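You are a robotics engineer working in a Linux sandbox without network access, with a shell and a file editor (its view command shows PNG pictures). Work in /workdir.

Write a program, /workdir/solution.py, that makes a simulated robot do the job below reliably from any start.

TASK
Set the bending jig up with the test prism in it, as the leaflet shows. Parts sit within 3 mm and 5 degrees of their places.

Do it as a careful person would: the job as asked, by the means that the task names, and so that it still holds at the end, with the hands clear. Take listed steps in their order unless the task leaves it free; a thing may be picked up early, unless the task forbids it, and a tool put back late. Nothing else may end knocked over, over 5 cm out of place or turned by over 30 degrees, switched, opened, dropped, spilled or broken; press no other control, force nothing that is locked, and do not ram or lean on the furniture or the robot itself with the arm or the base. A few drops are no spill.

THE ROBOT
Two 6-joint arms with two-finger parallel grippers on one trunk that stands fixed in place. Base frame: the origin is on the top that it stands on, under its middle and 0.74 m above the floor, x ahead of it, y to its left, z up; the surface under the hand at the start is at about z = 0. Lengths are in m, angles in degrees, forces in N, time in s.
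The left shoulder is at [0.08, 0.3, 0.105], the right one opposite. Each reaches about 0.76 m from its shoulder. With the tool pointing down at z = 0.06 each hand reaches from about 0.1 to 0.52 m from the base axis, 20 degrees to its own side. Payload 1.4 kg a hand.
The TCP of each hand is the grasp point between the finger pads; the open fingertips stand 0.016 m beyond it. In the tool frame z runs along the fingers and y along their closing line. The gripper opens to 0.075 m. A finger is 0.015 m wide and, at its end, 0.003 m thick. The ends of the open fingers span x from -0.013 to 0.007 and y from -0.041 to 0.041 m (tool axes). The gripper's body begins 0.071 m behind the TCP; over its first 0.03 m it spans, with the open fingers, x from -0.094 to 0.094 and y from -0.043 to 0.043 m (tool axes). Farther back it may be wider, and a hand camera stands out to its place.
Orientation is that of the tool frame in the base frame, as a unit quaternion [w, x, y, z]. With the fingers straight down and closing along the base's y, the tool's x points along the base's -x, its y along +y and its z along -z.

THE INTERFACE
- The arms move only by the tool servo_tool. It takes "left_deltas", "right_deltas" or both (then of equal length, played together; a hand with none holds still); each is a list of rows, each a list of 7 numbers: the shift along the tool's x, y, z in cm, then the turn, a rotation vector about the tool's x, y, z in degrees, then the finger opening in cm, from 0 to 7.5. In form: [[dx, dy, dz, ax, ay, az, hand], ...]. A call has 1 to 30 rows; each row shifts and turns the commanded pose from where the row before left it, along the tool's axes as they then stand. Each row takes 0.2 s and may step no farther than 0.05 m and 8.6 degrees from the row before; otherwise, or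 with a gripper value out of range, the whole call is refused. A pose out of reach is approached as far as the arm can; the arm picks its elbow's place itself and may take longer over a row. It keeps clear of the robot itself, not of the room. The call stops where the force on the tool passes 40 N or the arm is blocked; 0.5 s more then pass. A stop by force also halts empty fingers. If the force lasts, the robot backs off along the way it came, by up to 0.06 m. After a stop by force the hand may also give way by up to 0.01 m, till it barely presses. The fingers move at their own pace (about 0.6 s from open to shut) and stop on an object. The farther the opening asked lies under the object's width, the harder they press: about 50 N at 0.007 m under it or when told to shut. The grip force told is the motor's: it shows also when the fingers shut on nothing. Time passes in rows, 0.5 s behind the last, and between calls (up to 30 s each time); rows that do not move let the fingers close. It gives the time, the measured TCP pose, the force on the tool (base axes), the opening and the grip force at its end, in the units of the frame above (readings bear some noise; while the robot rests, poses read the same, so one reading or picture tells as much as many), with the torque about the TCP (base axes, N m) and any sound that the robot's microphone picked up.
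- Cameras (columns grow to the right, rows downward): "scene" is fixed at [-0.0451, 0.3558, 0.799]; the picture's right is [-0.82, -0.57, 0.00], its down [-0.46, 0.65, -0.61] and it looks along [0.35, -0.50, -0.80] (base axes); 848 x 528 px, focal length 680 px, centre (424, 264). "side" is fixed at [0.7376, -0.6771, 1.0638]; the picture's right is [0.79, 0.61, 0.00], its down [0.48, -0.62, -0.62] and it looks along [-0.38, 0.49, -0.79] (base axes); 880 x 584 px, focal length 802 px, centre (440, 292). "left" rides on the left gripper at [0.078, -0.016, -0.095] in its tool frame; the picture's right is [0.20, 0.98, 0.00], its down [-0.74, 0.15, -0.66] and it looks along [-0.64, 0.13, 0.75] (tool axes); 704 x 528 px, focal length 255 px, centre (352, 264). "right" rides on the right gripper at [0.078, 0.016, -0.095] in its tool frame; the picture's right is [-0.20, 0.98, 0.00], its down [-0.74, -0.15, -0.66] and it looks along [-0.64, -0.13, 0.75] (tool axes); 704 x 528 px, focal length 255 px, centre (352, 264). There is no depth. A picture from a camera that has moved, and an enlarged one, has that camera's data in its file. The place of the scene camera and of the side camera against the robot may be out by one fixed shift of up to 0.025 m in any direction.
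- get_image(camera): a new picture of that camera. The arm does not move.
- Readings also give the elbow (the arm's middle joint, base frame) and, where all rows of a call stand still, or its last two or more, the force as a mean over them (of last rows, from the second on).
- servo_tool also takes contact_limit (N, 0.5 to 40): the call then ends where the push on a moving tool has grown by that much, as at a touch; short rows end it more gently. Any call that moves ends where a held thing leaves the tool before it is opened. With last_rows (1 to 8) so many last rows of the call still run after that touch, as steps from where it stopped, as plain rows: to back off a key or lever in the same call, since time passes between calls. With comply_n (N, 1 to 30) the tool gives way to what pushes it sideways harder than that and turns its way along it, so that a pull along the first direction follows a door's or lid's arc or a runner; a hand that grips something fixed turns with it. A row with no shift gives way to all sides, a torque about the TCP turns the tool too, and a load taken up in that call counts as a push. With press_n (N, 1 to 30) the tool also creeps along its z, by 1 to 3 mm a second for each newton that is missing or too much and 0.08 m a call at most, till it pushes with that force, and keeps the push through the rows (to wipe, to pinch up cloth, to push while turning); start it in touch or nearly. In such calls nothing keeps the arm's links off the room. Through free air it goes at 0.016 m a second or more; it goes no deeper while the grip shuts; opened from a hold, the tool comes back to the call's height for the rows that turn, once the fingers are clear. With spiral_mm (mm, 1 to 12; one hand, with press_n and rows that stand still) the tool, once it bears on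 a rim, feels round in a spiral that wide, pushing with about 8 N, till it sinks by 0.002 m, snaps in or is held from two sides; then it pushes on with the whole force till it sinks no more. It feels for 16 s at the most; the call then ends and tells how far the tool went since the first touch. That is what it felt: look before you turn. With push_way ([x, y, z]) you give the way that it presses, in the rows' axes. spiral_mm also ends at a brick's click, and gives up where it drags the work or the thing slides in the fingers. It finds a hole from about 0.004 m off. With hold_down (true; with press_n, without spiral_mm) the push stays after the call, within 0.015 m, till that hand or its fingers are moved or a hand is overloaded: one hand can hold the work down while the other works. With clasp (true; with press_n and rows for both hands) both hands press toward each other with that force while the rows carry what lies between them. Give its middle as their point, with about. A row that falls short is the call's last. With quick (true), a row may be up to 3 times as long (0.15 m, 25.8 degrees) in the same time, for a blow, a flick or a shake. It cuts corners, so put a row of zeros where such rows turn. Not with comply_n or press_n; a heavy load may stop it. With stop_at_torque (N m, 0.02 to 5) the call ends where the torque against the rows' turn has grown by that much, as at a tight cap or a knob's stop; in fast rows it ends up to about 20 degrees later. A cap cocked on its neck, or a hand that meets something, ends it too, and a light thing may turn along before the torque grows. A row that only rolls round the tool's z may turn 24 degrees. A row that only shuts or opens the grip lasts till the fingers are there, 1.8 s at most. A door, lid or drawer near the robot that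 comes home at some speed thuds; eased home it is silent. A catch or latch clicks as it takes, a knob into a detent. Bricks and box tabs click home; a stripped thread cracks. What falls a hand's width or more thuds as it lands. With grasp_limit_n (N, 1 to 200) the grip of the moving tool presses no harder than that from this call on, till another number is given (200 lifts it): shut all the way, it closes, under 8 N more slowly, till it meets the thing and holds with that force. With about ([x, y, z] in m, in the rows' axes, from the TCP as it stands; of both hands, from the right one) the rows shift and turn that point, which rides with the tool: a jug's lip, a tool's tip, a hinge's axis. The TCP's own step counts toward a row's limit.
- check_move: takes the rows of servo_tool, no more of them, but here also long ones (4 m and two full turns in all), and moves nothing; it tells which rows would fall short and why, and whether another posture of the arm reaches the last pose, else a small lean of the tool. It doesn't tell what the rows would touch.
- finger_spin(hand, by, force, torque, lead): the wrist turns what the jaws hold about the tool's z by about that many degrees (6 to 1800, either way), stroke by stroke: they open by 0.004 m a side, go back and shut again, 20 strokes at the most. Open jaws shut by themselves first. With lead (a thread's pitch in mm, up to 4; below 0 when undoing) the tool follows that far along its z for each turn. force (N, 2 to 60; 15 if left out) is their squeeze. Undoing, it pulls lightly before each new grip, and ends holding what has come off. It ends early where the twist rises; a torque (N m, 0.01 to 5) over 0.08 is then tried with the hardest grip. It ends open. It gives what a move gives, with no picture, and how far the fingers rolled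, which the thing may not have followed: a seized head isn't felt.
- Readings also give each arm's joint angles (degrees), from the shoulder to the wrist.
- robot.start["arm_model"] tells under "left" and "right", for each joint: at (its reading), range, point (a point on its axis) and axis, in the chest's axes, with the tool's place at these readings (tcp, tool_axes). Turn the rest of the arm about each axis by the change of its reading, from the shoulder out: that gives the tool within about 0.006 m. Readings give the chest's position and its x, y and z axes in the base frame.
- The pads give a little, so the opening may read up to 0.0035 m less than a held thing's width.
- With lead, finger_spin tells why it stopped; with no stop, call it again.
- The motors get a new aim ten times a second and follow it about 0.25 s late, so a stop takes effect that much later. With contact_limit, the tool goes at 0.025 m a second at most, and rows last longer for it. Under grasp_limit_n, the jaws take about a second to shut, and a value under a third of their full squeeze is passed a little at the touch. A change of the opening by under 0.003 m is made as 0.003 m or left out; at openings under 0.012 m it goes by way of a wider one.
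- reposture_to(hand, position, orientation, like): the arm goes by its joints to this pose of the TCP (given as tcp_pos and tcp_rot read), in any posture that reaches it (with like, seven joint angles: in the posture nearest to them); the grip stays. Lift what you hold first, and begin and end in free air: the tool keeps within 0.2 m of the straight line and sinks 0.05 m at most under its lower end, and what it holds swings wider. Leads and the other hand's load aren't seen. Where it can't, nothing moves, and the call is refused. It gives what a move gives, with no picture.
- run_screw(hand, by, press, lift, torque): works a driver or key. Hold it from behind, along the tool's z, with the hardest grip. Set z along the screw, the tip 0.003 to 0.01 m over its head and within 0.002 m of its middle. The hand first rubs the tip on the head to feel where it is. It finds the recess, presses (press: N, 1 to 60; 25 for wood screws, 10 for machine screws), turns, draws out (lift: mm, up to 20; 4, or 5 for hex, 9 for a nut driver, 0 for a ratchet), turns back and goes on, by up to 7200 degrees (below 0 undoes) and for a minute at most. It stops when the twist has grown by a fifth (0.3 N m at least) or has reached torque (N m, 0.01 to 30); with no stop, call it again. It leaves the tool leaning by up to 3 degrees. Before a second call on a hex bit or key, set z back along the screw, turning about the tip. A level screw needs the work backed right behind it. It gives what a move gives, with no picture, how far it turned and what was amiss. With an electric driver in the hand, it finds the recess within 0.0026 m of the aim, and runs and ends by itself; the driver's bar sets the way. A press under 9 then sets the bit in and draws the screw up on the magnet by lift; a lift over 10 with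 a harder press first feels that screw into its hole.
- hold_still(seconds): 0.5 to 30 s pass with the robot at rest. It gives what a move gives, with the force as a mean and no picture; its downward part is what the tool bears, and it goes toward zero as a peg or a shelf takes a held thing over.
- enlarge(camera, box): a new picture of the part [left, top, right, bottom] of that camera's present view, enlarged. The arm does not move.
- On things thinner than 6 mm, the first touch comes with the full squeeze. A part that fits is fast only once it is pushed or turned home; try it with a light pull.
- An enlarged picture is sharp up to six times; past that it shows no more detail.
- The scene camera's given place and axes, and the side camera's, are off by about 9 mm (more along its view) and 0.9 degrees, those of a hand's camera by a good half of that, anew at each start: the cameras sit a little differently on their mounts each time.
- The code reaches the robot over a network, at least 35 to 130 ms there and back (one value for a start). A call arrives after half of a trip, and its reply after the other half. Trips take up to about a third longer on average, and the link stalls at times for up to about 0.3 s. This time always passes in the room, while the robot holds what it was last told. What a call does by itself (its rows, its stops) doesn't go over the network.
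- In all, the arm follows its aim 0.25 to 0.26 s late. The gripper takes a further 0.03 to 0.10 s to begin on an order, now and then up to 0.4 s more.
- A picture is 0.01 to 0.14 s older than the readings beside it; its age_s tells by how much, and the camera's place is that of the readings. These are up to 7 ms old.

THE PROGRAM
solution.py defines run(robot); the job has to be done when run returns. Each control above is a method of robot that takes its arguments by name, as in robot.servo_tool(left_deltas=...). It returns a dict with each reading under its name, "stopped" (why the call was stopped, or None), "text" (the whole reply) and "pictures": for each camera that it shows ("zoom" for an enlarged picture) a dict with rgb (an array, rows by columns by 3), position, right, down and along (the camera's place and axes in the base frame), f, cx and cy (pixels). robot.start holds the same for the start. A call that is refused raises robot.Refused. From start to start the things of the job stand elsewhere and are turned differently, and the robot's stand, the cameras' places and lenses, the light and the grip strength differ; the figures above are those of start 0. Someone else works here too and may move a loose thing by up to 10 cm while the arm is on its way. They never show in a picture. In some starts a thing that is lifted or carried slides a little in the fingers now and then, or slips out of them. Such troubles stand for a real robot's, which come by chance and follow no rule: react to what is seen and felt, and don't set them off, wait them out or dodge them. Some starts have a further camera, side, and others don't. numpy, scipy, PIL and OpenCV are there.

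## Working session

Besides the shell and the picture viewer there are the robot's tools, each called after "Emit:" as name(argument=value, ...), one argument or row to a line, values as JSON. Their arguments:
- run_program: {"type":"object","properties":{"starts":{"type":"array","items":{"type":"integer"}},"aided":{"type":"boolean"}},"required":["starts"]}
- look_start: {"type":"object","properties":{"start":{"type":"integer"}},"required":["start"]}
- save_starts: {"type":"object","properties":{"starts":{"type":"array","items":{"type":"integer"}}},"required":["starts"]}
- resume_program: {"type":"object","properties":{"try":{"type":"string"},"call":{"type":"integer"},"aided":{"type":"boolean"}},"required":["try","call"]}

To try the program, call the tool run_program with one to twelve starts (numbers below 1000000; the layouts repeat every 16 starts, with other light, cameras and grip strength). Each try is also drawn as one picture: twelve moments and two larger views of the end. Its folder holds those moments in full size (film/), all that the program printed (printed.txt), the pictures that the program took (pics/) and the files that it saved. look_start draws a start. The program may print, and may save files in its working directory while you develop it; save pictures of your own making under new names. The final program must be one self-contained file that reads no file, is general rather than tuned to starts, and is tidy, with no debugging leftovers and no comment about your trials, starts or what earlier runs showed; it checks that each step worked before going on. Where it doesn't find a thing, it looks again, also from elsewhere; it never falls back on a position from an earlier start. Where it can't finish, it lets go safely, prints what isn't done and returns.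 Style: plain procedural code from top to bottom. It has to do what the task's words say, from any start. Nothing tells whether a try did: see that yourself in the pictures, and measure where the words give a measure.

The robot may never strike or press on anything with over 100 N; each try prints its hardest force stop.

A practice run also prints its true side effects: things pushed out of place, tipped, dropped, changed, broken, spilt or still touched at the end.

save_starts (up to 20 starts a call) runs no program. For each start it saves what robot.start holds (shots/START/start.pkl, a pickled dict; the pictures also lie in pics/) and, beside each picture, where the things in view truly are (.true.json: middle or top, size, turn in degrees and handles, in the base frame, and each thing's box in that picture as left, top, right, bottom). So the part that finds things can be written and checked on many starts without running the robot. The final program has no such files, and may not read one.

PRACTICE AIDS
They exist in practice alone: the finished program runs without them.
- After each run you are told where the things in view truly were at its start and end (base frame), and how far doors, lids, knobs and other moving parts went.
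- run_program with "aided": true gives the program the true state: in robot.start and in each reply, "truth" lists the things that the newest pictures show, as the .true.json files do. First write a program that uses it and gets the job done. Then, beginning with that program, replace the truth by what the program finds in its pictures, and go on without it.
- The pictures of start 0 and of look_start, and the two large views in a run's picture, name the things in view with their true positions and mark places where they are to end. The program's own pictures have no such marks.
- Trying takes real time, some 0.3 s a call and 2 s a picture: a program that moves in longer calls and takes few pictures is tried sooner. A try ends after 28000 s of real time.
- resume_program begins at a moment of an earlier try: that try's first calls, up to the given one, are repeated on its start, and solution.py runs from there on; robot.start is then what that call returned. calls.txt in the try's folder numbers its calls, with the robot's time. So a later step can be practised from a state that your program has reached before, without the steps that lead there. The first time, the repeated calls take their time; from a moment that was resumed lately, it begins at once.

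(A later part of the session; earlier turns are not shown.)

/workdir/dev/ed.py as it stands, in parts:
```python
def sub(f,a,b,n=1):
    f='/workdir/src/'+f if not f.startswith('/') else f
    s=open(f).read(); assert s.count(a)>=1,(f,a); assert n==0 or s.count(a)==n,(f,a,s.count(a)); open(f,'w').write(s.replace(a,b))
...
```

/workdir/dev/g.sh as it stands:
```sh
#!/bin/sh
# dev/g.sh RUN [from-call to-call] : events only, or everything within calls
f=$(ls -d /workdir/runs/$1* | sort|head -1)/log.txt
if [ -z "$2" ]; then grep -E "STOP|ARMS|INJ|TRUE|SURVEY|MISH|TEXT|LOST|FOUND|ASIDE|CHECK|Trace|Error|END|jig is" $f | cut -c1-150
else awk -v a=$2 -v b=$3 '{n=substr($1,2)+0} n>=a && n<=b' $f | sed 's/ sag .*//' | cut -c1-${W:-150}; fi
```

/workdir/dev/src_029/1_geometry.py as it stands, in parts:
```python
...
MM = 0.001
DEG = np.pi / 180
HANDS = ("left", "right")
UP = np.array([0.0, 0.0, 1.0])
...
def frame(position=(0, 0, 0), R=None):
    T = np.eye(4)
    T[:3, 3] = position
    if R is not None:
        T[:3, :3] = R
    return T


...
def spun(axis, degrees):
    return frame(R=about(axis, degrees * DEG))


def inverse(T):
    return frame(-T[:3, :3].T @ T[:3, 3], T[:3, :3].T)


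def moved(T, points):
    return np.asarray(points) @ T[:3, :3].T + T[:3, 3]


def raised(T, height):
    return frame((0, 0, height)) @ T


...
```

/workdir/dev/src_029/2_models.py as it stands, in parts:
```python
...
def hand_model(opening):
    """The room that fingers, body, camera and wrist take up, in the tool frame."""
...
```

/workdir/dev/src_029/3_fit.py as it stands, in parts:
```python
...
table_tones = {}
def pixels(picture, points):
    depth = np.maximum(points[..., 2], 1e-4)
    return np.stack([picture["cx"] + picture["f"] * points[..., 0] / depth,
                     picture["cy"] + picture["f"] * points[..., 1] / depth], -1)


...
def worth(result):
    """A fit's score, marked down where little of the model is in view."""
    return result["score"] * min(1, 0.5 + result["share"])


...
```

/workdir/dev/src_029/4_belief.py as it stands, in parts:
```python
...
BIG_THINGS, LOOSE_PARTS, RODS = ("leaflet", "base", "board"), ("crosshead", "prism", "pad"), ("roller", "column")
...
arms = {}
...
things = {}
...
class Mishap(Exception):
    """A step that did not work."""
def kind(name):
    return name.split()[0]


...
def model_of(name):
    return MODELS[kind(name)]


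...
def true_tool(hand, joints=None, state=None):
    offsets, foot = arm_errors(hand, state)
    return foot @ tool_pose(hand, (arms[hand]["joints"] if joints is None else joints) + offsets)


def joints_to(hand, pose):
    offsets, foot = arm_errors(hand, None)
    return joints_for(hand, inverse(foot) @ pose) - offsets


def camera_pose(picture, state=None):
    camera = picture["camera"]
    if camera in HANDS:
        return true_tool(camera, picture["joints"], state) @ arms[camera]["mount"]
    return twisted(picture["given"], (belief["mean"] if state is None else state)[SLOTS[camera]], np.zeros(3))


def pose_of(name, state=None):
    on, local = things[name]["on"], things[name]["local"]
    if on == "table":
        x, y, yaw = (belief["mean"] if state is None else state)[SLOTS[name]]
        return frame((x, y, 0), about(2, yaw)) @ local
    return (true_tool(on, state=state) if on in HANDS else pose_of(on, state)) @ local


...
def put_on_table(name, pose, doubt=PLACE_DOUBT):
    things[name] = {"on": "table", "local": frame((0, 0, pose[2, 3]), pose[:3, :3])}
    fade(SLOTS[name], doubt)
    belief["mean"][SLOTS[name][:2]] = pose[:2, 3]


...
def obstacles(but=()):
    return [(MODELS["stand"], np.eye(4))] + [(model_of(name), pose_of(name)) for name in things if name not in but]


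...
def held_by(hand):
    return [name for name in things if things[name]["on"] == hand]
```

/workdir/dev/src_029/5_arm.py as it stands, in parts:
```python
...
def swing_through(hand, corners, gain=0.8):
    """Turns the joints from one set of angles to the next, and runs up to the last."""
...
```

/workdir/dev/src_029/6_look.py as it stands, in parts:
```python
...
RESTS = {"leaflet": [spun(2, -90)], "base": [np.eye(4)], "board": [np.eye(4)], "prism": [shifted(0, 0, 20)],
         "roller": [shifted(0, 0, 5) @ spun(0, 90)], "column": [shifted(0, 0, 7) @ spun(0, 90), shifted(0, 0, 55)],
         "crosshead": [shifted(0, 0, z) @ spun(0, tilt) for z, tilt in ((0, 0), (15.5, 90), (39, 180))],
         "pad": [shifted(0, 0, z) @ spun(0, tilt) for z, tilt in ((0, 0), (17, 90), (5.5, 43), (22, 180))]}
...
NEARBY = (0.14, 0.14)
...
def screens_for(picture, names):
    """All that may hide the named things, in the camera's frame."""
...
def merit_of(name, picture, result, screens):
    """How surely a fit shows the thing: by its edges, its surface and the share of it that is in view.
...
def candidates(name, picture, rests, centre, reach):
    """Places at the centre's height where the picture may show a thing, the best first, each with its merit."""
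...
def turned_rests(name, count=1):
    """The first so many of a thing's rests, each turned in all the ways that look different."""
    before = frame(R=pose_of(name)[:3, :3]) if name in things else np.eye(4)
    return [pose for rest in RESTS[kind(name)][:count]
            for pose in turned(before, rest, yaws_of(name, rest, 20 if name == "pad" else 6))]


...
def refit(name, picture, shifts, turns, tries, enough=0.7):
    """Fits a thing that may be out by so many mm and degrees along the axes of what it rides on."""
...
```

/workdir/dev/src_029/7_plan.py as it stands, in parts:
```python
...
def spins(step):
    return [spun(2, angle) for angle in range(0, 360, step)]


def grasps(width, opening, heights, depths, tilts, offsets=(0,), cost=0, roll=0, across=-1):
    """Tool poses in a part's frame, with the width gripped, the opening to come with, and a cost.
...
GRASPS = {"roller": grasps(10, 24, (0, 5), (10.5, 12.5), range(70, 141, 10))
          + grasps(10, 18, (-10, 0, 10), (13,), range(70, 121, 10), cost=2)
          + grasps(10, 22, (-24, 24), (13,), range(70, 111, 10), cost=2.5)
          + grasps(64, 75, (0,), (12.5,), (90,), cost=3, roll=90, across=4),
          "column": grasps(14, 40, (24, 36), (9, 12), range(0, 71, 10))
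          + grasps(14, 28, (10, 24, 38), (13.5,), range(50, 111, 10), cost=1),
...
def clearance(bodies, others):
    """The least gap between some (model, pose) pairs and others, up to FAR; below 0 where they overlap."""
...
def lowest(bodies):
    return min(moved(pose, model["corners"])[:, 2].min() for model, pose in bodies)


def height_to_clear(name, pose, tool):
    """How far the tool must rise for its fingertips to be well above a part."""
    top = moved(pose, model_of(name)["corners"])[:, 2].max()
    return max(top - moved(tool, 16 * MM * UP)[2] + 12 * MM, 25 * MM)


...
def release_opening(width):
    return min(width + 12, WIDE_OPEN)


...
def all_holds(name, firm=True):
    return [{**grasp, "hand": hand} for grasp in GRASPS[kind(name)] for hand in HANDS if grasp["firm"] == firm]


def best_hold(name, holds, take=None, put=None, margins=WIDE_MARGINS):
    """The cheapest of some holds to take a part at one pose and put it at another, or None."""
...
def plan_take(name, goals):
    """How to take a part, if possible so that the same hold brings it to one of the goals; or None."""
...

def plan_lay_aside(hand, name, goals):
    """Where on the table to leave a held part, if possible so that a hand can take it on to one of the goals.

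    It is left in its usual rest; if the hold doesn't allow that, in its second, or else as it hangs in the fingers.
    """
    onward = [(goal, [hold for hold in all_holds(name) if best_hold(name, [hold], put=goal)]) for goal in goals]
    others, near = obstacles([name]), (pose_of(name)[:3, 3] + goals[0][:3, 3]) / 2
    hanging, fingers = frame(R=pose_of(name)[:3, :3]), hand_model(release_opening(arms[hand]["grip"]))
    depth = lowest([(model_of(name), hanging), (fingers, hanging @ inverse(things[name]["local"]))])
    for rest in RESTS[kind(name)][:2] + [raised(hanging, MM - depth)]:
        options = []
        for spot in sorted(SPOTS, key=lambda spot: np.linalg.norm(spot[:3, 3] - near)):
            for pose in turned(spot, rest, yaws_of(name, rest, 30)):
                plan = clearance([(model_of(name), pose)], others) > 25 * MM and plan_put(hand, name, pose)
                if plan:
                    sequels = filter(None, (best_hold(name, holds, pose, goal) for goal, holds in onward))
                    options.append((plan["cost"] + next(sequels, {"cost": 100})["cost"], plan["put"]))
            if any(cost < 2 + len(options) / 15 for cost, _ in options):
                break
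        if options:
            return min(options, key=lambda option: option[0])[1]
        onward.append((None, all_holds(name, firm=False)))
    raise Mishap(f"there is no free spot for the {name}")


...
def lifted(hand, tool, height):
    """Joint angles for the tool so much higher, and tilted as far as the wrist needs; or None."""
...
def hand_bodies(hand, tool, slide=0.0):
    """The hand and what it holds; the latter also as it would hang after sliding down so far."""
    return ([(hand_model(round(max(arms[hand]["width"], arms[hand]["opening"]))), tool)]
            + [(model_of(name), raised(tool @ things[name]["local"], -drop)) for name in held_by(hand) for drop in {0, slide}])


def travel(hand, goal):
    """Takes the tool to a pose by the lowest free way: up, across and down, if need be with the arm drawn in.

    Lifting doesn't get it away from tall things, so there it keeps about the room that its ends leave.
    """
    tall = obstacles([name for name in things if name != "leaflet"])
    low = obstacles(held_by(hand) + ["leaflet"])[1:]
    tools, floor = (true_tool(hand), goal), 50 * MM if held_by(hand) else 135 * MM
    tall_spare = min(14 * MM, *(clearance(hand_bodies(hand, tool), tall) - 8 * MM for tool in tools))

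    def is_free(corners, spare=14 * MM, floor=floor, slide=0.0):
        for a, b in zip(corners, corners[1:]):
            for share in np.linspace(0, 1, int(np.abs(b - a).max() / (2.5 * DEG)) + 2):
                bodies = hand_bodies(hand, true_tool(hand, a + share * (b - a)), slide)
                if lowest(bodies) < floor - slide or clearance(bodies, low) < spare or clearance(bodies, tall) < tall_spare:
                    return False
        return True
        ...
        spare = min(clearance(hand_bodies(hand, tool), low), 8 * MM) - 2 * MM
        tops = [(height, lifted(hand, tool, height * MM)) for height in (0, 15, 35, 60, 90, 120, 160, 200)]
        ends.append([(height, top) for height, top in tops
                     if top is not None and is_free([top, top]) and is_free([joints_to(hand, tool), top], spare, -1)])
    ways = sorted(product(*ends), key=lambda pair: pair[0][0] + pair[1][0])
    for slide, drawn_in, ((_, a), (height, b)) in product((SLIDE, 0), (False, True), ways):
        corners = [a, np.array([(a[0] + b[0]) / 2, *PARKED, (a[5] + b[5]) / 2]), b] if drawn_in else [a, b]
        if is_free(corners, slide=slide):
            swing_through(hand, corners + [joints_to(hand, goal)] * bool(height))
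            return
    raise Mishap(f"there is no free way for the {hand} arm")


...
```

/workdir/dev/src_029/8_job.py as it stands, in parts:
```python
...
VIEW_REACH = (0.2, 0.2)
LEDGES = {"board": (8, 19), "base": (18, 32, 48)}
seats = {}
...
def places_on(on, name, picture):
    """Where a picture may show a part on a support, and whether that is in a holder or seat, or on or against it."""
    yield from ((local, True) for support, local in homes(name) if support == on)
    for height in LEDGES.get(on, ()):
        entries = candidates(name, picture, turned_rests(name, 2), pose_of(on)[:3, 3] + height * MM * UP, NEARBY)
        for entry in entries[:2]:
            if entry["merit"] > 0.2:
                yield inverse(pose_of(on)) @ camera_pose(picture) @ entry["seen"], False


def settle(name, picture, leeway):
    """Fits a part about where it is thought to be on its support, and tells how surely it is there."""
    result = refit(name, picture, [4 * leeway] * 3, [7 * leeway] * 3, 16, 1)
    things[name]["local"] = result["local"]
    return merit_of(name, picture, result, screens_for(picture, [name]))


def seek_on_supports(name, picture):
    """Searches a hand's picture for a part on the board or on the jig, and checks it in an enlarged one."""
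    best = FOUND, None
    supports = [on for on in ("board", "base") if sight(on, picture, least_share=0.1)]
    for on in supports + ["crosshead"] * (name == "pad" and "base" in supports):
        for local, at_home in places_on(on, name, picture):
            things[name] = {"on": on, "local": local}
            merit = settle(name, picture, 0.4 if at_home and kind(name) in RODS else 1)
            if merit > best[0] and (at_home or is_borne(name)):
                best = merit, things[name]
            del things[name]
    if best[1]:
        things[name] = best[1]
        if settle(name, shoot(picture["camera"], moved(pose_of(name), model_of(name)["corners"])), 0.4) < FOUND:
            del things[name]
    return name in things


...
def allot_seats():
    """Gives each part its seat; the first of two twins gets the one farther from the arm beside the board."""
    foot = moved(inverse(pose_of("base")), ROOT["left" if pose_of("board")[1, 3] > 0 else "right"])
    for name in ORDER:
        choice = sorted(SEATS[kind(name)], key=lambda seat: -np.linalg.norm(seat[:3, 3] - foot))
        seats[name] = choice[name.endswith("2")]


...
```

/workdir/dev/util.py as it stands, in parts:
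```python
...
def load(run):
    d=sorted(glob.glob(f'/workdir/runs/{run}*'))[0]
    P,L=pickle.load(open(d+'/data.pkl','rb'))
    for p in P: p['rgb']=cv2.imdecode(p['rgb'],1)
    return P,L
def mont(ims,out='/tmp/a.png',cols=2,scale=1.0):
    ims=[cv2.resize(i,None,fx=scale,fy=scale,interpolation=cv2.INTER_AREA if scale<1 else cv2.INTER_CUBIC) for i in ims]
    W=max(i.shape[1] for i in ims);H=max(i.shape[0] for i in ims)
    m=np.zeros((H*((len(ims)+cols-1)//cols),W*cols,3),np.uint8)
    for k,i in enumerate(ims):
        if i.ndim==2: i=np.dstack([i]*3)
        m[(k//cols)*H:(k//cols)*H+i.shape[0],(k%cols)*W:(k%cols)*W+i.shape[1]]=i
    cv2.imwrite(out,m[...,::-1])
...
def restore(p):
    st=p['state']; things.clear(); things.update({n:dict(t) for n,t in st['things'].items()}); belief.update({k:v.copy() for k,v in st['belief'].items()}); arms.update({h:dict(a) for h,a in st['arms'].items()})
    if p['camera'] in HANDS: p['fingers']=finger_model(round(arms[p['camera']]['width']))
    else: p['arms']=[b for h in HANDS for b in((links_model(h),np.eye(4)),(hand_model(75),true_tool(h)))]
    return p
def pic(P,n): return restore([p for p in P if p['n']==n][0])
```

View /tmp/a.png

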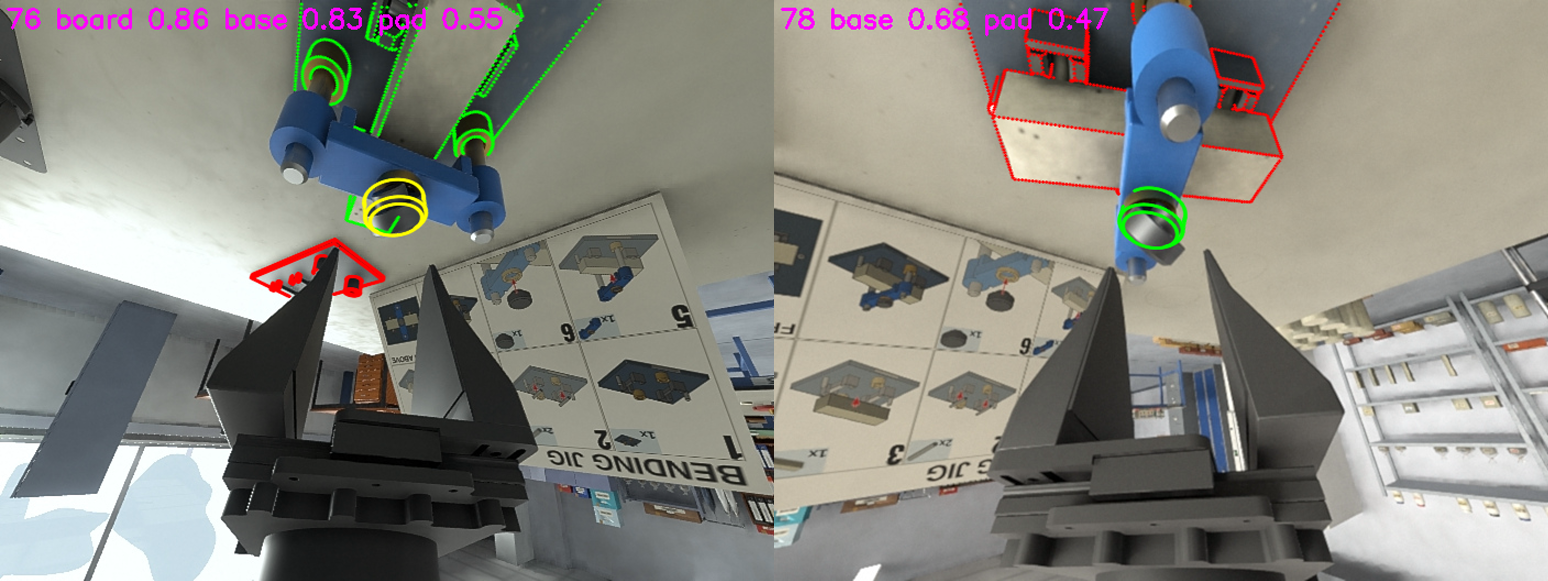

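```bash
cd /workdir && cat > /tmp/t.py <<'E'
exec(open('/workdir/dev/util.py').read())
P,_=load('030_start195')
ims=[]
for q in P:
    if q['n']>=76 and q['n']<104 and q['camera'] in HANDS and q['f']<300:
        p=restore(q); c=moved(inverse(camera_pose(p))@pose_of('crosshead'),[[0,0,0.048]])
        u,v=pixels(p,c)[0].astype(int)
        if 50<u<650 and 50<v<480 and c[0,2]<0.2: ims.append(cv2.resize(p['rgb'][v-50:v+50,u-50:u+50],(400,400),interpolation=cv2.INTER_CUBIC)); print(q['n'])
mont(ims[:8],cols=4)
E
python3 /tmp/t.py
```

```text
76
78
86
88
91
92
97
```

View /tmp/a.png

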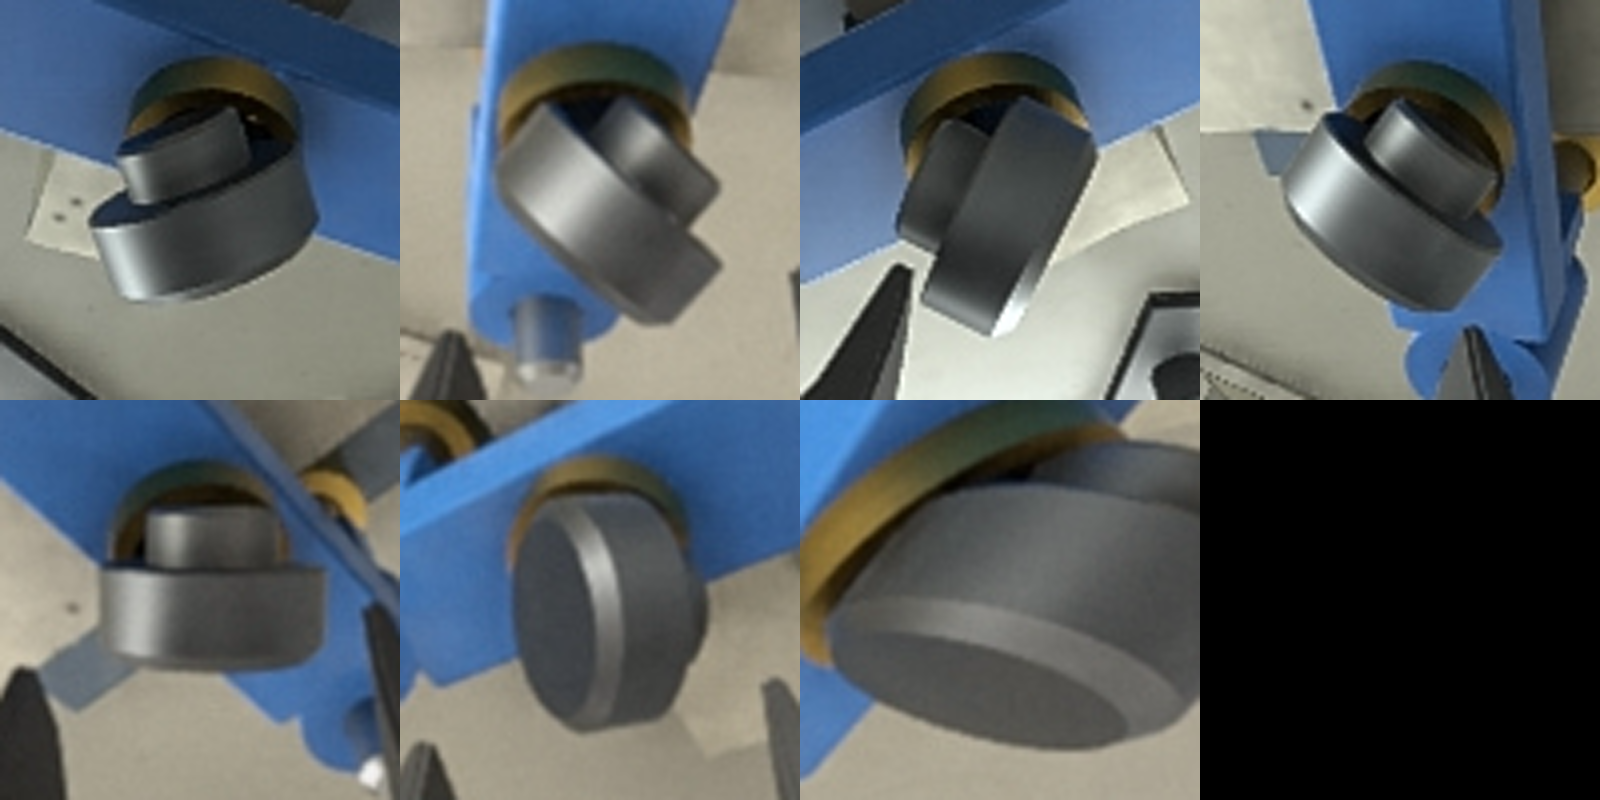

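```bash
cd /workdir && dev/g.sh 030_start191 238 262 | grep -v cand | head -70
```

```text
[238 566s]   swing l z=57 err [-0.6 -0.1  1.2] 0.3 F [ 0. -2.  1.] w=57.6
[239 566s]   fit #73 left f578 pad s=0.70 sh=1.00 chi=0 [ 0.3 -0.7 -0.2] [ 0.1  0.2 -2. ]
[239 566s]   fit #73 left f578 pad s=0.72 sh=1.00 chi=1 [ 0.3 -0.8  0. ] [0.2 1.8 0. ]
[240 568s]   swing l z=47 err [-0.1 -0.1  0.2] 0.2 F [-2. -2.  1.] w=57.6
[241 570s]   shift l z=22 err [-0.1  0.5  0.5] 0.5 F [-4. -3.  2.] w=57.6
[242 570s]   fit #74 left f420 pad s=0.74 sh=1.00 chi=2 [ 1.4 -0.4 -0.1] [0.2 0.1 1.4]
[242 570s]   fit #74 left f420 pad s=0.74 sh=1.00 chi=1 [ 1.5 -0.3 -0.1] [ 0.5  1.4 -0.3]
[243 572s]   fingers left 0 32.599999999999994 56.7
[244 574s]   shift l z=54 err [ 1.8  0.8 -8.4] 0.8 F [ 4.  1. -3.] w=32.5
[245 574s]   fit #75 left f848 pad s=0.74 sh=0.78 chi=1 [-0.7  0.2 -1.2] [-0.   3.7  0. ]
[245 574s]   fit #75 left f848 pad s=0.74 sh=0.77 chi=0 [-0.7  0.2 -1.2] [-0.1  4.4  0. ]
[245 574s] PLAN pad None
[245 574s] ASIDE pad [170. 360.  24.]
[247 611s]   swing l z=55 err [0.7 1.2 0.1] 0.8 F [ 1. -1.  0.] w=32.5
[248 611s]   fit #76 left f848 pad s=0.75 sh=0.79 chi=0 [ 0.   0.1 -0.1] [-0.  1.  0.]
[248 611s]   fit #76 left f848 pad s=0.75 sh=0.79 chi=0 [ 0.   0.1 -0. ] [-0.   1.2  0. ]
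[249 614s]   shift l z=46 err [ 0.1  0.6 -0.1] 0.4 F [-1. -1.  2.] w=32.5
[250 615s]   shift l z=36 err [-0.2  0.6  0.6] 0.4 F [ 0. -0.  2.] w=32.5
[251 616s]   shift l z=28 err [0.1 0.8 1.4] 0.4 F [ 0. -0.  1.] w=32.5
[252 618s]   shift l z=19 err [-0.8  0.3  5.4] 0.2 F [-0. -0.  6.] w=32.5
[253 619s]   shift l z=15 err [-2.2 -0.5  9.1] 0.8 F [1. 1. 7.] w=32.5
[254 621s]   fingers left 46 46.6 0.1
[255 622s]   shift l z=41 err [-1.1  0.5  2.4] 0.2 F [ 0. -1. -3.] w=46.6
[256 622s]   fit #77 left f425 pad s=0.74 sh=1.00 chi=1 [ 3.9  0.6 -0.5] [-0.   0.1 -0.1]
[256 622s]   fit #77 left f425 pad s=0.74 sh=1.00 chi=1 [ 3.9  0.6 -0.7] [-0.3  0.9 -0.1]
[256 622s] LOST pad [169. 360.  13.]
[258 622s]   fit #79 left f406 pad s=0.67 sh=1.00 chi=0 [-0.1 -0.7 -0.1] [-0.1  0.  -2.6]
[258 622s]   fit #79 left f406 pad s=0.71 sh=1.00 chi=1 [-0.2 -0.5 -0.9] [-1.3  1.4  0.2]
[258 622s] FOUND pad table [167. 361.  22.] z [-0. -0. -1.] # 79
[258 622s] PLAN pad None
[258 622s] PLAN pad ('left', 1.86, [54, 17, 128, 69, 12, -12], [6.0, 0.0, 3.0], 58)
[258 622s] MISHAP there is no free way for the left arm
[259 626s]   shift l z=50 err [-1.   0.4 -0.2] 0.1 F [ 1. -0. -2.] w=58.5
[259 626s] PLAN pad None
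[259 626s] PLAN pad ('left', 1.86, [59, 16, 130, 68, 15, -16], [6.0, 0.0, 3.0], 58)
[259 626s] MISHAP there is no free way for the left arm
[259 626s] PLAN pad None
[259 626s] PLAN pad ('left', 1.86, [9, 17, 128, 69, -9, 17], [6.0, 0.0, 3.0], 58)
[259 626s] MISHAP there is no free way for the left arm
[259 626s] PLAN pad None
[259 626s] PLAN pad ('left', 1.87, [65, 14, 133, 66, 17, -20], [6.0, 0.0, 3.0], 58)
[259 626s] MISHAP there is no free way for the left arm
[259 626s] PLAN pad None
[259 626s] PLAN pad ('left', 1.87, [4, 15, 131, 68, -11, 20], [6.0, 0.0, 3.0], 58)
[259 626s] MISHAP there is no free way for the left arm
[261 636s]   swing l z=245 err [ 1.9 -2.  -1.2] 0.6 F [ 0. -1.  1.] w=58.5
[261 636s] END real 937 cpu 338 MB 241
```

```bash
cd /workdir && cat > /tmp/t.py <<'E'
exec(open('/workdir/dev/util.py').read())
P,_=load('030_start191')
p=pic(P,76); allot_seats()
print(things['pad']['local'][:3,3]*1000, np.degrees(np.arccos(things['pad']['local'][2,2])), things['pad']['local'][:3,2])
G=[g for g in GRASPS['pad']][-1]; print(inverse(G['grasp'])[:3,3]*1000, inverse(G['grasp'])[:3,2])
for g,lab in ((inverse(things['pad']['local']),'real'),(G['grasp'],'plan')):
  for rest in RESTS['pad']:
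    best=[]
    for like in spins(10):
        tool=rest@like@g
        if tool[2,2]<-0.3: best.append((round(lowest([(hand_model(46),tool)])/MM,1),round(np.degrees(np.arccos(-tool[2,2]))),round(np.degrees(np.arcsin(tool[2,1])))))
    print(lab,rest[2,3],sorted(best)[::-1][:4])
E
python3 /tmp/t.py
```

```text
[5.16 0.17 2.54] 33.3430929228838 [-0.55  0.    0.84]
[6.22 0.   3.42] [-0.6  0.   0.8]
real 0.0 []
real 0.017 [(np.float64(-7.0), 57, 0), (np.float64(-14.9), 57, 10), (np.float64(-14.9), 57, -10), (np.float64(-21.9), 59, 20)]
real 0.0055 []
real 0.022 [(np.float64(6.2), 33, 0), (np.float64(6.2), 33, 0), (np.float64(6.2), 33, 0), (np.float64(6.2), 33, 0)]
plan 0.0 []
plan 0.017 [(np.float64(2.9), 53, 0), (np.float64(-5.2), 54, 10), (np.float64(-5.2), 54, -10), (np.float64(-12.6), 56, 20)]
plan 0.0055 []
plan 0.022 [(np.float64(6.2), 37, 0), (np.float64(6.2), 37, 0), (np.float64(6.2), 37, 0), (np.float64(6.2), 37, 0)]
```

```bash
cd /workdir && cat > /tmp/t.py <<'E'
exec(open('/workdir/dev/util.py').read())
for t in range(134,148,2):
  for d in (12,13,14):
    g=grasps(34,58,(12,),(d,),(t,))[0]['grasp']
    print(t,d,[round(max(lowest([(hand_model(o),RESTS['pad'][k]@like@g)]) for like in spins(90))/MM,1) for k,o in ((3,58),(1,46))],end=' | ')
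  print()
P,_=load('030_start191')
p=pic(P,79); allot_seats()
put_on_table('pad',frame((.167,.361,0))@RESTS['pad'][3])
plan=plan_take('pad',[]); hand='left'; planned=plan['take']@plan['grasp']
rise=height_to_clear('pad',pose_of('pad'),planned)
goal=true_tool(hand, lifted(hand, planned, rise + 10 * MM))
arms[hand]['opening']=58
tall = obstacles([name for name in things if name != "leaflet"]); low = obstacles(held_by(hand) + ["leaflet"])[1:]
for tool in (true_tool(hand),goal):
    print('end',clearance(hand_bodies(hand,tool),tall),clearance(hand_bodies(hand,tool),low))
    for h in (0, 15, 35, 60, 90, 120, 160, 200):
        top=lifted(hand,tool,h*MM)
        if top is None: print(h,None); continue
        b=hand_bodies(hand,true_tool(hand,top)); print(h,(top/DEG).round(),round(lowest(b)/MM),round(clearance(b,tall)/MM),round(clearance(b,low)/MM))
E
python3 /tmp/t.py
```

```text
134 12 [np.float64(-11.7), np.float64(8.7)] | 134 13 [np.float64(-11.0), np.float64(9.4)] | 134 14 [np.float64(-10.3), np.float64(10.1)] | 
136 12 [np.float64(-7.9), np.float64(8.6)] | 136 13 [np.float64(-7.2), np.float64(9.3)] | 136 14 [np.float64(-6.5), np.float64(10.0)] | 
138 12 [np.float64(-4.1), np.float64(8.5)] | 138 13 [np.float64(-3.4), np.float64(9.2)] | 138 14 [np.float64(-2.7), np.float64(9.9)] | 
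140 12 [np.float64(-0.4), np.float64(8.4)] | 140 13 [np.float64(0.4), np.float64(9.1)] | 140 14 [np.float64(1.2), np.float64(9.7)] | 
142 12 [np.float64(3.4), np.float64(4.9)] | 142 13 [np.float64(4.2), np.float64(5.5)] | 142 14 [np.float64(5.0), np.float64(6.1)] | 
144 12 [np.float64(5.5), np.float64(-0.2)] | 144 13 [np.float64(6.3), np.float64(0.4)] | 144 14 [np.float64(7.1), np.float64(1.0)] | 
146 12 [np.float64(5.5), np.float64(-5.2)] | 146 13 [np.float64(6.4), np.float64(-4.7)] | 146 14 [np.float64(7.2), np.float64(-4.1)] | 
end 0.03 0.01406001800438646
0 [ 32.  10. 125.  73.   2.   0.] 28 30 14
15 [ 31.   8. 123.  76.   2.   0.] 43 30 22
35 [ 31.   7. 120.  81.   2.   0.] 63 30 30
60 [ 31.   2. 117.  86.   2.   0.] 87 30 30
90 [ 32. -12. 116.  86.   2.   1.] 117 30 30
120 [ 32. -25. 114.  85.   2.   1.] 146 30 30
160 [ 32. -35. 109.  85.   3.   2.] 185 30 30
200 [ 33. -40. 103.  85.   4.   2.] 225 30 30
end 0.03 0.021057614227345076
0 [ 53.  12. 125.  78.  11. -14.] 42 30 21
15 [ 53.  10. 123.  81.  11. -14.] 57 30 30
35 [ 53.   8. 120.  86.  11. -14.] 77 30 30
60 [ 56.  -7. 122.  85.  16.  -8.] 95 26 30
90 [ 62. -21. 121.  86.  22.   0.] 120 29 30
120 None
160 None
200 None
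```

```bash
cd /workdir && for n in 193 196 197; do echo == $n; dev/g.sh 030_start$n | grep -v CHECK; done
```

```text
== 193
[34 102s] SURVEY {'crosshead': [503, 256], 'prism': [355, 369], 'leaflet': [695, -32], 'board': [434, -293], 'base': [343, -2], 'pad': [151, 81]}
[34 102s] ARMS [ 0.   0.1  0.5  1.6 -1.1 -0.2] [ 8. -2. -1.] [-0.7  0.4  0.3  1.5 -1.9 -0. ] [ 7. -0. -0.]
[44 126s] INJECT roller 1 [385.  23.  75.]
[45 128s] MISHAP injected drop of roller 1
[45 128s] LOST roller 1 [385.  23.  74.]
[48 129s] FOUND roller 1 base [388.  22.  32.] z [ 0.49 -0.87  0.02] # 23
[154 389s] INJECT column 2 [ 428. -222.   98.]
[155 390s] MISHAP injected drop of column 2
[155 390s] LOST column 2 [ 429. -222.  101.]
[171 442s] FOUND column 2 board [ 463. -192.   17.] z [ 0.92 -0.39  0.04] # 63
[177 476s] LOST column 2 [ 463. -192.   17.]
[177 476s] MISHAP the column 2 is not where it should be
[198 541s] FOUND column 2 board [ 397. -219.   16.] z [-0.45 -0.89  0.06] # 77
[203 571s] LOST column 2 [ 398. -219.   16.]
[203 571s] MISHAP the column 2 is not where it should be
[221 631s] FOUND column 2 board [ 463. -191.   15.] z [ 0.91 -0.41 -0.  ] # 89
[227 663s] LOST column 2 [ 463. -191.   15.]
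[227 663s] MISHAP the column 2 is not where it should be
[229 663s] FOUND column 2 board [ 426. -223.   63.] z [-0.  0.  1.] # 92
[299 837s] END real 924 cpu 193 MB 253
== 196
[31 99s] SURVEY {'base': [490, 104], 'prism': [334, 125], 'pad': [298, 280], 'leaflet': [730, 1], 'board': [342, -282], 'crosshead': [311, -50]}
[31 99s] ARMS [-0.4  0.3  0.7  4.5  0.1  0.2] [20.  3.  2.] [-0.   0.1  0.1 -0.1 -1.5 -2.2] [ 1. -4. -2.]
[131 331s] MISHAP the prism has slid in the fingers
[202 493s] INJECT crosshead [312. -52.  56.]
[203 494s] MISHAP injected drop of crosshead
[203 494s] LOST crosshead [312. -52.  76.]
[206 496s] FOUND crosshead table [307. -52.   0.] z [0. 0. 1.] # 67
[213 517s] STOPPED stopped in row 11 (left hand): the held thing left the tool; the commanded pose is now the measured one
[213 517s] MISHAP the left arm was stopped: stopped in row 11 (left hand): the held thing left the tool; the commanded pose is now the measured one
[213 517s] LOST crosshead [309. -54.  70.]
[216 519s] FOUND crosshead table [306. -54.   0.] z [0. 0. 1.] # 71
[254 606s] INJECT pad [482.  98. 166.]
[255 608s] MISHAP injected drop of pad
[255 608s] LOST pad [481.  98. 177.]
[258 609s] FOUND pad crosshead [491. 104. 112.] z [-0.01  0.    1.  ] # 83
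[262 629s] END real 663 cpu 104 MB 243
== 197
[34 108s] SURVEY {'crosshead': [359, 153], 'pad': [438, 251], 'leaflet': [581, -169], 'base': [243, -72], 'board': [284, -384], 'prism': [148, 119]}
[34 108s] ARMS [0.3 0.4 0.2 0.9 3.3 2.5] [5. 5. 1.] [ 0.2  0.3  0.  -0.4 -0.6  1.9] [-2. -4. -1.]
[87 216s] MISHAP the prism has slid in the fingers
[182 400s] INJECT pad [401.  78. 123.]
[183 401s] MISHAP injected drop of pad
[183 401s] LOST pad [401.  77. 135.]
[186 403s] FOUND pad table [435. 147.  17.] z [ 0.91 -0.41  0.  ] # 67
[195 425s] ASIDE pad [395. -45.  20.]
[205 467s] LOST pad [395. -60.  19.]
[224 538s] FOUND pad base [394. -47.  17.] z [ 0.11 -0.99  0.  ] # 82
[253 623s] END real 790 cpu 155 MB 250
```

```bash
cd /workdir && dev/g.sh 030_start196 122 140 | cut -c1-130; echo;  dev/g.sh 030_start197 80 94 | cut -c1-130
```

```text
[122 306s]   fit #42 left f402 prism s=0.86 sh=0.90 chi=1 [ 0.5 -0.1  1.7] [ 0.1 -0.8 -0.2]
[122 306s]   fit #42 left f402 prism s=0.86 sh=0.90 chi=0 [ 0.5 -0.1  1.8] [ 0.  -0.8 -0.2]
[122 306s] PLAN prism ('left', 0.43, [-18, 37, 69, 67, 6, -108], [-4.0, -0.0, 7.0], 0)
[125 321s]   swing l z=98 err [-4.6  7.2 -4. ] 3.1 F [-6.  0. -6.] w=39.8
[126 321s]   fit #43 left f398 base s=0.77 sh=0.41 chi=1 [-1.1 -0.4  1.1] [-0.2 -0.   0. ]
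[126 321s]   fit #43 left f398 base s=0.77 sh=0.41 chi=0 [-1.1 -0.4  1.2] [-0.1 -0.1  0. ]
[126 321s]   fit #43 left f398 prism s=0.84 sh=1.00 chi=2 [-0.9  0.  -4. ] [-0.1  1.   0.2]
[126 321s]   fit #43 left f398 prism s=0.84 sh=1.00 chi=0 [-0.9  0.  -4.1] [-0.1  1.   0.2]
[126 321s]   SEAT prism [ 8.3  5.7 22.4] [ 1.4 -1.9  0.5]
[127 324s]   swing l z=88 err [-1.9  3.  -3.7] 0.8 F [-1. -0. -4.] w=39.8
[128 327s]   swing l z=88 err [-0.8  0.8  0.5] 0.2 F [ 1. -0. -3.] w=39.8
[129 329s]   swing l z=88 err [-0.9  0.2 -0.4] 0.3 F [-1. -0. -4.] w=39.8
[130 331s]   swing l z=88 err [-0.2  0.5  0.2] 0.2 F [-1. -0. -3.] w=39.8
[131 331s]   fit #44 left f406 base s=0.78 sh=0.42 chi=0 [-0.1 -0.1  0.4] [0.  0.  0.1]
[131 331s]   fit #44 left f406 base s=0.78 sh=0.42 chi=0 [-0.1 -0.2  0.4] [ 0.1 -0.   0.1]
[131 331s]   fit #44 left f406 prism s=0.79 sh=1.00 chi=4 [ 0.  -0.1 -5.7] [-0.  -0.6 -0. ]
[131 331s]   fit #44 left f406 prism s=0.79 sh=1.00 chi=0 [ 0.  -0.  -5.9] [ 0.  -0.6 -0. ]
[131 331s]   SEAT prism [ 0.4  0.3 11.3] [ 0.1 -0.6  0. ]
[131 331s] MISHAP the prism has slid in the fingers
[132 334s]   shift l z=108 err [ 2.  -0.1 -0.4] 0.1 F [-7.  0. -8.] w=39.8
[133 334s]   fit #45 left f415 prism s=0.82 sh=1.00 chi=0 [ 0.   0.  -0.2] [0. 0. 0.]
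[133 334s]   fit #45 left f415 prism s=0.82 sh=1.00 chi=0 [ 0.   0.  -0.3] [0. 0. 0.]
[133 334s] PLAN prism ('left', 0.81, [-19, 37, 66, 70, 5, -108], [-4.0, -0.0, 17.0], 0)
[134 338s]   swing l z=109 err [-0.3  0.5 -1.9] 0.3 F [-8.  1. -7.] w=39.8
[135 338s]   fit #46 left f415 base s=0.75 sh=0.44 chi=0 [ 0.  -0.6  0.4] [-0.  -0.   0.1]
[135 338s]   fit #46 left f415 base s=0.75 sh=0.44 chi=0 [ 0.  -0.6  0.4] [ 0.  -0.1  0.1]
[135 338s]   fit #46 left f415 prism s=0.82 sh=1.00 chi=0 [-0. -0.  0.] [ 0. -0. -0.]
[135 338s]   fit #46 left f415 prism s=0.82 sh=1.00 chi=0 [-0. -0.  0.] [ 0. -0. -0.]
[135 338s]   SEAT prism [ 0.5  0.7 29.8] [ 0.4 -0.2 -0.2]
[136 341s]   swing l z=94 err [0.5 0.2 1.4] 0.2 F [-2.  0. -4.] w=39.8
[137 341s]   fit #47 left f416 base s=0.78 sh=0.43 chi=0 [-0.2 -0.1  0.2] [ 0. -0.  0.]
[137 341s]   fit #47 left f416 base s=0.78 sh=0.43 chi=0 [-0.2 -0.1  0.2] [ 0. -0.  0.]
[137 341s]   fit #47 left f416 prism s=0.81 sh=1.00 chi=0 [-0.  0. -0.] [0. 0. 0.]
[137 341s]   fit #47 left f416 prism s=0.81 sh=1.00 chi=0 [-0.  0. -0.] [0. 0. 0.]
[137 341s]   SEAT prism [ 0.3 -0.6 18.4] [-0.1  0.1  0. ]
[138 344s]   shift l z=85 err [ 0.2  0.4 -1.9] 0.3 F [ 6. -2. -2.] w=39.8
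[139 345s]   shift l z=77 err [ 0.5  0.4 -0.8] 0.4 F [ 2. -0. -3.] w=39.8
[140 345s]   fit #48 left f416 base s=0.80 sh=0.45 chi=0 [-0.3 -0.  -0. ] [ 0.1 -0.  -0. ]
[140 345s]   fit #48 left f416 base s=0.80 sh=0.46 chi=0 [-0.3 -0.  -0. ] [ 0.1 -0.1 -0. ]
[140 345s]   fit #48 left f416 prism s=0.79 sh=1.00 chi=0 [-0.  -0.   0.1] [ 0.  -0.  -0.1]
[140 345s]   fit #48 left f416 prism s=0.79 sh=1.00 chi=0 [-0.  -0.   0.1] [ 0.  -0.  -0.1]
[140 345s]   SEAT prism [ 0.7 -0.4 -0.7] [0.6 0.2 0.1]

[80 201s]   shift r z=27 err [-1.5  0.9  2.6] 0.2 F [2. 0. 2.] w=64.3
[81 201s]   fit #34 right f357 prism s=0.76 sh=1.00 chi=0 [-0.6  0.2  0.6] [0.1 0.1 0. ]
[81 201s]   fit #34 right f357 prism s=0.76 sh=1.00 chi=0 [-0.7  0.2  0.6] [0.2 0.1 0. ]
[82 203s]   fingers right 0 39.699999999999996 59.6
[83 205s]   shift r z=58 err [-1.5 -0.3 -8.3] 0.7 F [ 1.  1. -7.] w=39.7
[84 205s]   fit #35 right f363 prism s=0.83 sh=1.00 chi=0 [-0.  -0.1  0.8] [ 0.  -0.2 -0. ]
[84 205s]   fit #35 right f363 prism s=0.83 sh=1.00 chi=0 [-0.  -0.1  0.8] [ 0.1 -0.2 -0. ]
[84 205s] PLAN prism ('right', 0.08, [47, 10, 106, 61, 4, 47], [-0.0, -0.0, 8.0], 0)
[86 216s]   swing r z=100 err [ 1.3 -2.7 -3.7] 1.1 F [-0. -2. -4.] w=39.7
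[87 216s]   fit #36 right f361 base s=0.80 sh=0.40 chi=2 [-1.4  1.5  0.3] [0.3 0.2 0. ]
[87 216s]   fit #36 right f361 base s=0.80 sh=0.40 chi=0 [-1.4  1.5  0.3] [0.3 0.3 0. ]
[87 216s]   fit #36 right f361 prism s=0.83 sh=1.00 chi=5 [ 0.2  0.  -6.8] [ 0.1 -1.1  0.1]
[87 216s]   fit #36 right f361 prism s=0.84 sh=1.00 chi=1 [ 0.2  0.  -6.9] [ 0.1 -1.1  0.1]
[87 216s]   SEAT prism [ 2.9 -3.6 21.7] [-1.1 -0.9  0. ]
[87 216s] MISHAP the prism has slid in the fingers
[88 216s]   fit #37 right f369 prism s=0.84 sh=1.00 chi=0 [-0.   0.  -0.2] [0.1 0.  0. ]
[88 216s]   fit #37 right f369 prism s=0.84 sh=1.00 chi=0 [-0.   0.  -0.2] [0.1 0.  0. ]
[88 216s] PLAN prism ('right', 0.47, [46, 10, 104, 64, 3, 47], [-0.0, -0.0, 15.0], 0)
[89 221s]   swing r z=107 err [ 0.7 -0.6 -1.5] 0.3 F [ 3.  1. -3.] w=39.7
[90 221s]   fit #38 right f370 base s=0.81 sh=0.41 chi=0 [-0.1  0.1  0.3] [0.1 0.1 0. ]
[90 221s]   fit #38 right f370 base s=0.81 sh=0.41 chi=0 [-0.2  0.1  0.3] [ 0.2  0.1 -0. ]
[90 221s]   fit #38 right f370 prism s=0.84 sh=1.00 chi=0 [-0. -0.  0.] [ 0.  0. -0.]
[90 221s]   fit #38 right f370 prism s=0.84 sh=1.00 chi=0 [-0. -0.  0.] [ 0.  0. -0.]
[90 221s]   SEAT prism [ 0.7 -0.6 30.3] [-0.2 -0.1  0.1]
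[91 224s]   swing r z=92 err [0.1 0.1 0. ] 0.3 F [ 1.  0. -1.] w=39.7
[92 224s]   fit #39 right f370 base s=0.81 sh=0.42 chi=1 [-0.5  0.3 -0.3] [ 0.   0.1 -0.1]
[92 224s]   fit #39 right f370 base s=0.81 sh=0.42 chi=0 [-0.5  0.3 -0.3] [ 0.   0.2 -0.1]
[92 224s]   fit #39 right f370 prism s=0.83 sh=1.00 chi=0 [0. 0. 0.] [ 0. -0.  0.]
[92 224s]   fit #39 right f370 prism s=0.83 sh=1.00 chi=0 [0.  0.  0.1] [ 0. -0.  0.]
[92 224s]   SEAT prism [ 0.3  0.1 17.4] [-0.   0.1 -0.2]
[93 227s]   shift r z=84 err [ 0.1  0.1 -1.3] 0.4 F [ 2. -0. -3.] w=39.7
[94 228s]   shift r z=75 err [-0.5  0.1  0.7] 0.2 F [ 0. -0. -3.] w=39.7
```

```bash
cd /workdir && cat dev/ed.py && cat > /tmp/e.py <<'E'
exec(open('/workdir/dev/ed.py').read())
sub("8_job.py",'''LEDGES = {"board": (8, 19), "base": (18, 32, 48)}''','''LEDGES = {"board": (8, 19), "base": (18, 32, 48, 80), "crosshead": (32, 39)}''')
sub("8_job.py",'''    for height in LEDGES.get(on, ()):
        entries = candidates(name, picture, turned_rests(name, 2), pose_of(on)[:3, 3] + height * MM * UP, NEARBY)
''','''    for height in LEDGES[on]:
        reach = (model_of(on)["radius"],) * 2
        entries = candidates(name, picture, turned_rests(name, 4), pose_of(on)[:3, 3] + height * MM * UP, reach)
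''')
sub("8_job.py",'''def settle(name, picture, leeway):
    """Fits a part about where it is thought to be on its support, and tells how surely it is there."""
    result = refit(name, picture, [4 * leeway] * 3, [7 * leeway] * 3, 16, 1)
    things[name]["local"] = result["local"]
    return merit_of(name, picture, result, screens_for(picture, [name]))
''','''def settle(name, picture, leeway):
    """Fits a part about where it is thought to be on its support, and tells how surely it is there.

    A rod in its holder or seat has so little leeway that a good fit of its edges is proof enough.
    """
    snug = things[name]["snug"]
    leeway = 0.4 if snug else leeway
    result = refit(name, picture, [4 * leeway] * 3, [7 * leeway] * 3, 16, 1)
    things[name]["local"] = result["local"]
    return max(merit_of(name, picture, result, screens_for(picture, [name])), snug * (worth(result) - 0.13))
''')
sub("8_job.py",'''            things[name] = {"on": on, "local": local}
            merit = settle(name, picture, 0.4 if at_home and kind(name) in RODS else 1)
''','''            things[name] = {"on": on, "local": local, "snug": at_home and kind(name) in RODS}
            merit = settle(name, picture, 1)
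''')
sub("7_plan.py",'''def plan_lay_aside(hand, name, goals):
    """Where on the table to leave a held part, if possible so that a hand can take it on to one of the goals.

    It is left in its usual rest; if the hold doesn't allow that, in its second, or else as it hangs in the fingers.
    """
    onward = [(goal, [hold for hold in all_holds(name) if best_hold(name, [hold], put=goal)]) for goal in goals]
    others, near = obstacles([name]), (pose_of(name)[:3, 3] + goals[0][:3, 3]) / 2
    hanging, fingers = frame(R=pose_of(name)[:3, :3]), hand_model(release_opening(arms[hand]["grip"]))
    depth = lowest([(model_of(name), hanging), (fingers, hanging @ inverse(things[name]["local"]))])
    for rest in RESTS[kind(name)][:2] + [raised(hanging, MM - depth)]:
        options = []
''','''def ways_to_leave(hand, name):
    """A held part's usual rest; failing that its second, if need be with a lean; and last the way it hangs."""
    model, rests = model_of(name), RESTS[kind(name)][:2]
    leaning = [spun(0, lean) @ rest for rest in rests[1:] for lean in (7, -7)]
    hanging, fingers = frame(R=pose_of(name)[:3, :3]), hand_model(release_opening(arms[hand]["grip"]))
    depth = lowest([(model, hanging), (fingers, hanging @ inverse(things[name]["local"]))])
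    return rests + [raised(pose, -lowest([(model, pose)])) for pose in leaning] + [raised(hanging, MM - depth)]


def plan_lay_aside(hand, name, goals):
    """Where on the table to leave a held part, if possible so that a hand can take it on to one of the goals."""
    onward = [(goal, [hold for hold in all_holds(name) if best_hold(name, [hold], put=goal)]) for goal in goals]
    others, near = obstacles([name]), (pose_of(name)[:3, 3] + goals[0][:3, 3]) / 2
    for fallback, rest in enumerate(ways_to_leave(hand, name)):
        if fallback == 1:
            onward.append((None, all_holds(name, firm=False)))
        options = []
''')
sub("7_plan.py",'''            return min(options, key=lambda option: option[0])[1]
        onward.append((None, all_holds(name, firm=False)))
''','''            return min(options, key=lambda option: option[0])[1]
''')
sub("7_plan.py",'''def travel(hand, goal):
    """Takes the tool to a pose by the lowest free way: up, across and down, if need be with the arm drawn in.

    Lifting doesn't get it away from tall things, so there it keeps about the room that its ends leave.
    """
    tall = obstacles([name for name in things if name != "leaflet"])
    low = obstacles(held_by(hand) + ["leaflet"])[1:]
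    tools, floor = (true_tool(hand), goal), 50 * MM if held_by(hand) else 135 * MM
''','''def free_way(hand, goal, floor):
    """The corners of the lowest free way to a pose, or None: up, across over a floor, and down.

    If need be the arm is drawn in. Lifting doesn't get it away from tall things, so there it keeps about
    the room that the way's ends leave.
    """
    tall = obstacles([name for name in things if name != "leaflet"])
    low = obstacles(held_by(hand) + ["leaflet"])[1:]
    tools = true_tool(hand), goal
''')
sub("7_plan.py",'''            swing_through(hand, corners + [joints_to(hand, goal)] * bool(height))
            return
    raise Mishap(f"there is no free way for the {hand} arm")
''','''            return corners + [joints_to(hand, goal)] * bool(height)
    return None


def travel(hand, goal):
    """Takes the tool to a pose; an empty hand goes high enough to miss what has not been seen, if it can."""
    ways = (free_way(hand, goal, floor * MM) for floor in ((50, 25) if held_by(hand) else (135, 70, 25)))
    corners = next(filter(None, ways), None)
    if not corners:
        raise Mishap(f"there is no free way for the {hand} arm")
    swing_through(hand, corners)
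''')
E
python3 /tmp/e.py && ./build.sh && cat > /tmp/t.py <<'E'
exec(open('/workdir/dev/util.py').read())
import time
for run,name,ns in (('030_start199','column 1',(57,59,64)),('030_start195','pad',(76,78,86,88,91,92)),('030_start193','column 2',(52,53,54,55,56,63,77,89))):
  P,_=load(run)
  for n in ns:
    p=pic(P,n); allot_seats(); things.pop(name,None); table_tones.clear()
    if p['camera'] not in HANDS: continue
    shoot=lambda *a: p
    t=time.time()
    ok=seek_on_supports(name,p)
    print(run,n,name,ok and (things[name]['on'],(things[name]['local'][:3,3]/MM).round().tolist(),things[name]['local'][:3,2]),round(time.time()-t,1))
E
python3 /tmp/t.py
```

```text
def sub(f,a,b,n=1):
    f='/workdir/src/'+f if not f.startswith('/') else f
    s=open(f).read(); assert s.count(a)>=1,(f,a); assert n==0 or s.count(a)==n,(f,a,s.count(a)); open(f,'w').write(s.replace(a,b))
def between(f,a,b,new):
    f='/workdir/src/'+f
    s=open(f).read(); i=s.index(a); j=s.index(b,i+1) if b else len(s); open(f,'w').write(s[:i]+new+s[j:])
2015 solution.py
030_start199 57 column 1 ('base', [1.0, 58.0, 73.0], array([-0.01, -0.01,  1.  ])) 5.5
030_start199 59 column 1 ('base', [-0.0, 58.0, 73.0], array([ 0., -0.,  1.])) 10.5
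030_start199 64 column 1 ('base', [0.0, 58.0, 73.0], array([-0.01, -0.01,  1.  ])) 10.0
030_start195 76 pad False 15.5
030_start195 78 pad False 12.1
030_start195 86 pad False 14.1
030_start195 88 pad False 14.4
030_start195 91 pad False 14.3
030_start195 92 pad ('crosshead', [-9.0, 10.0, 44.0], array([ 0.63, -0.59,  0.51])) 11.5
030_start193 52 column 2 False 4.3
030_start193 53 column 2 ('board', [-61.0, -34.0, 62.0], array([ 0.01, -0.02,  1.  ])) 2.0
030_start193 54 column 2 ('board', [-61.0, -34.0, 62.0], array([ 0.  , -0.01,  1.  ])) 2.8
030_start193 55 column 2 ('board', [-61.0, -34.0, 63.0], array([ 0.01, -0.01,  1.  ])) 7.2
030_start193 56 column 2 ('board', [-61.0, -35.0, 62.0], array([-0.  ,  0.01,  1.  ])) 7.7
030_start193 63 column 2 ('board', [-60.0, -34.0, 63.0], array([-0., -0.,  1.])) 3.2
030_start193 77 column 2 ('board', [-60.0, -34.0, 64.0], array([ 0., -0.,  1.])) 1.7
030_start193 89 column 2 ('board', [-60.0, -34.0, 63.0], array([-0.  , -0.01,  1.  ])) 3.1
```

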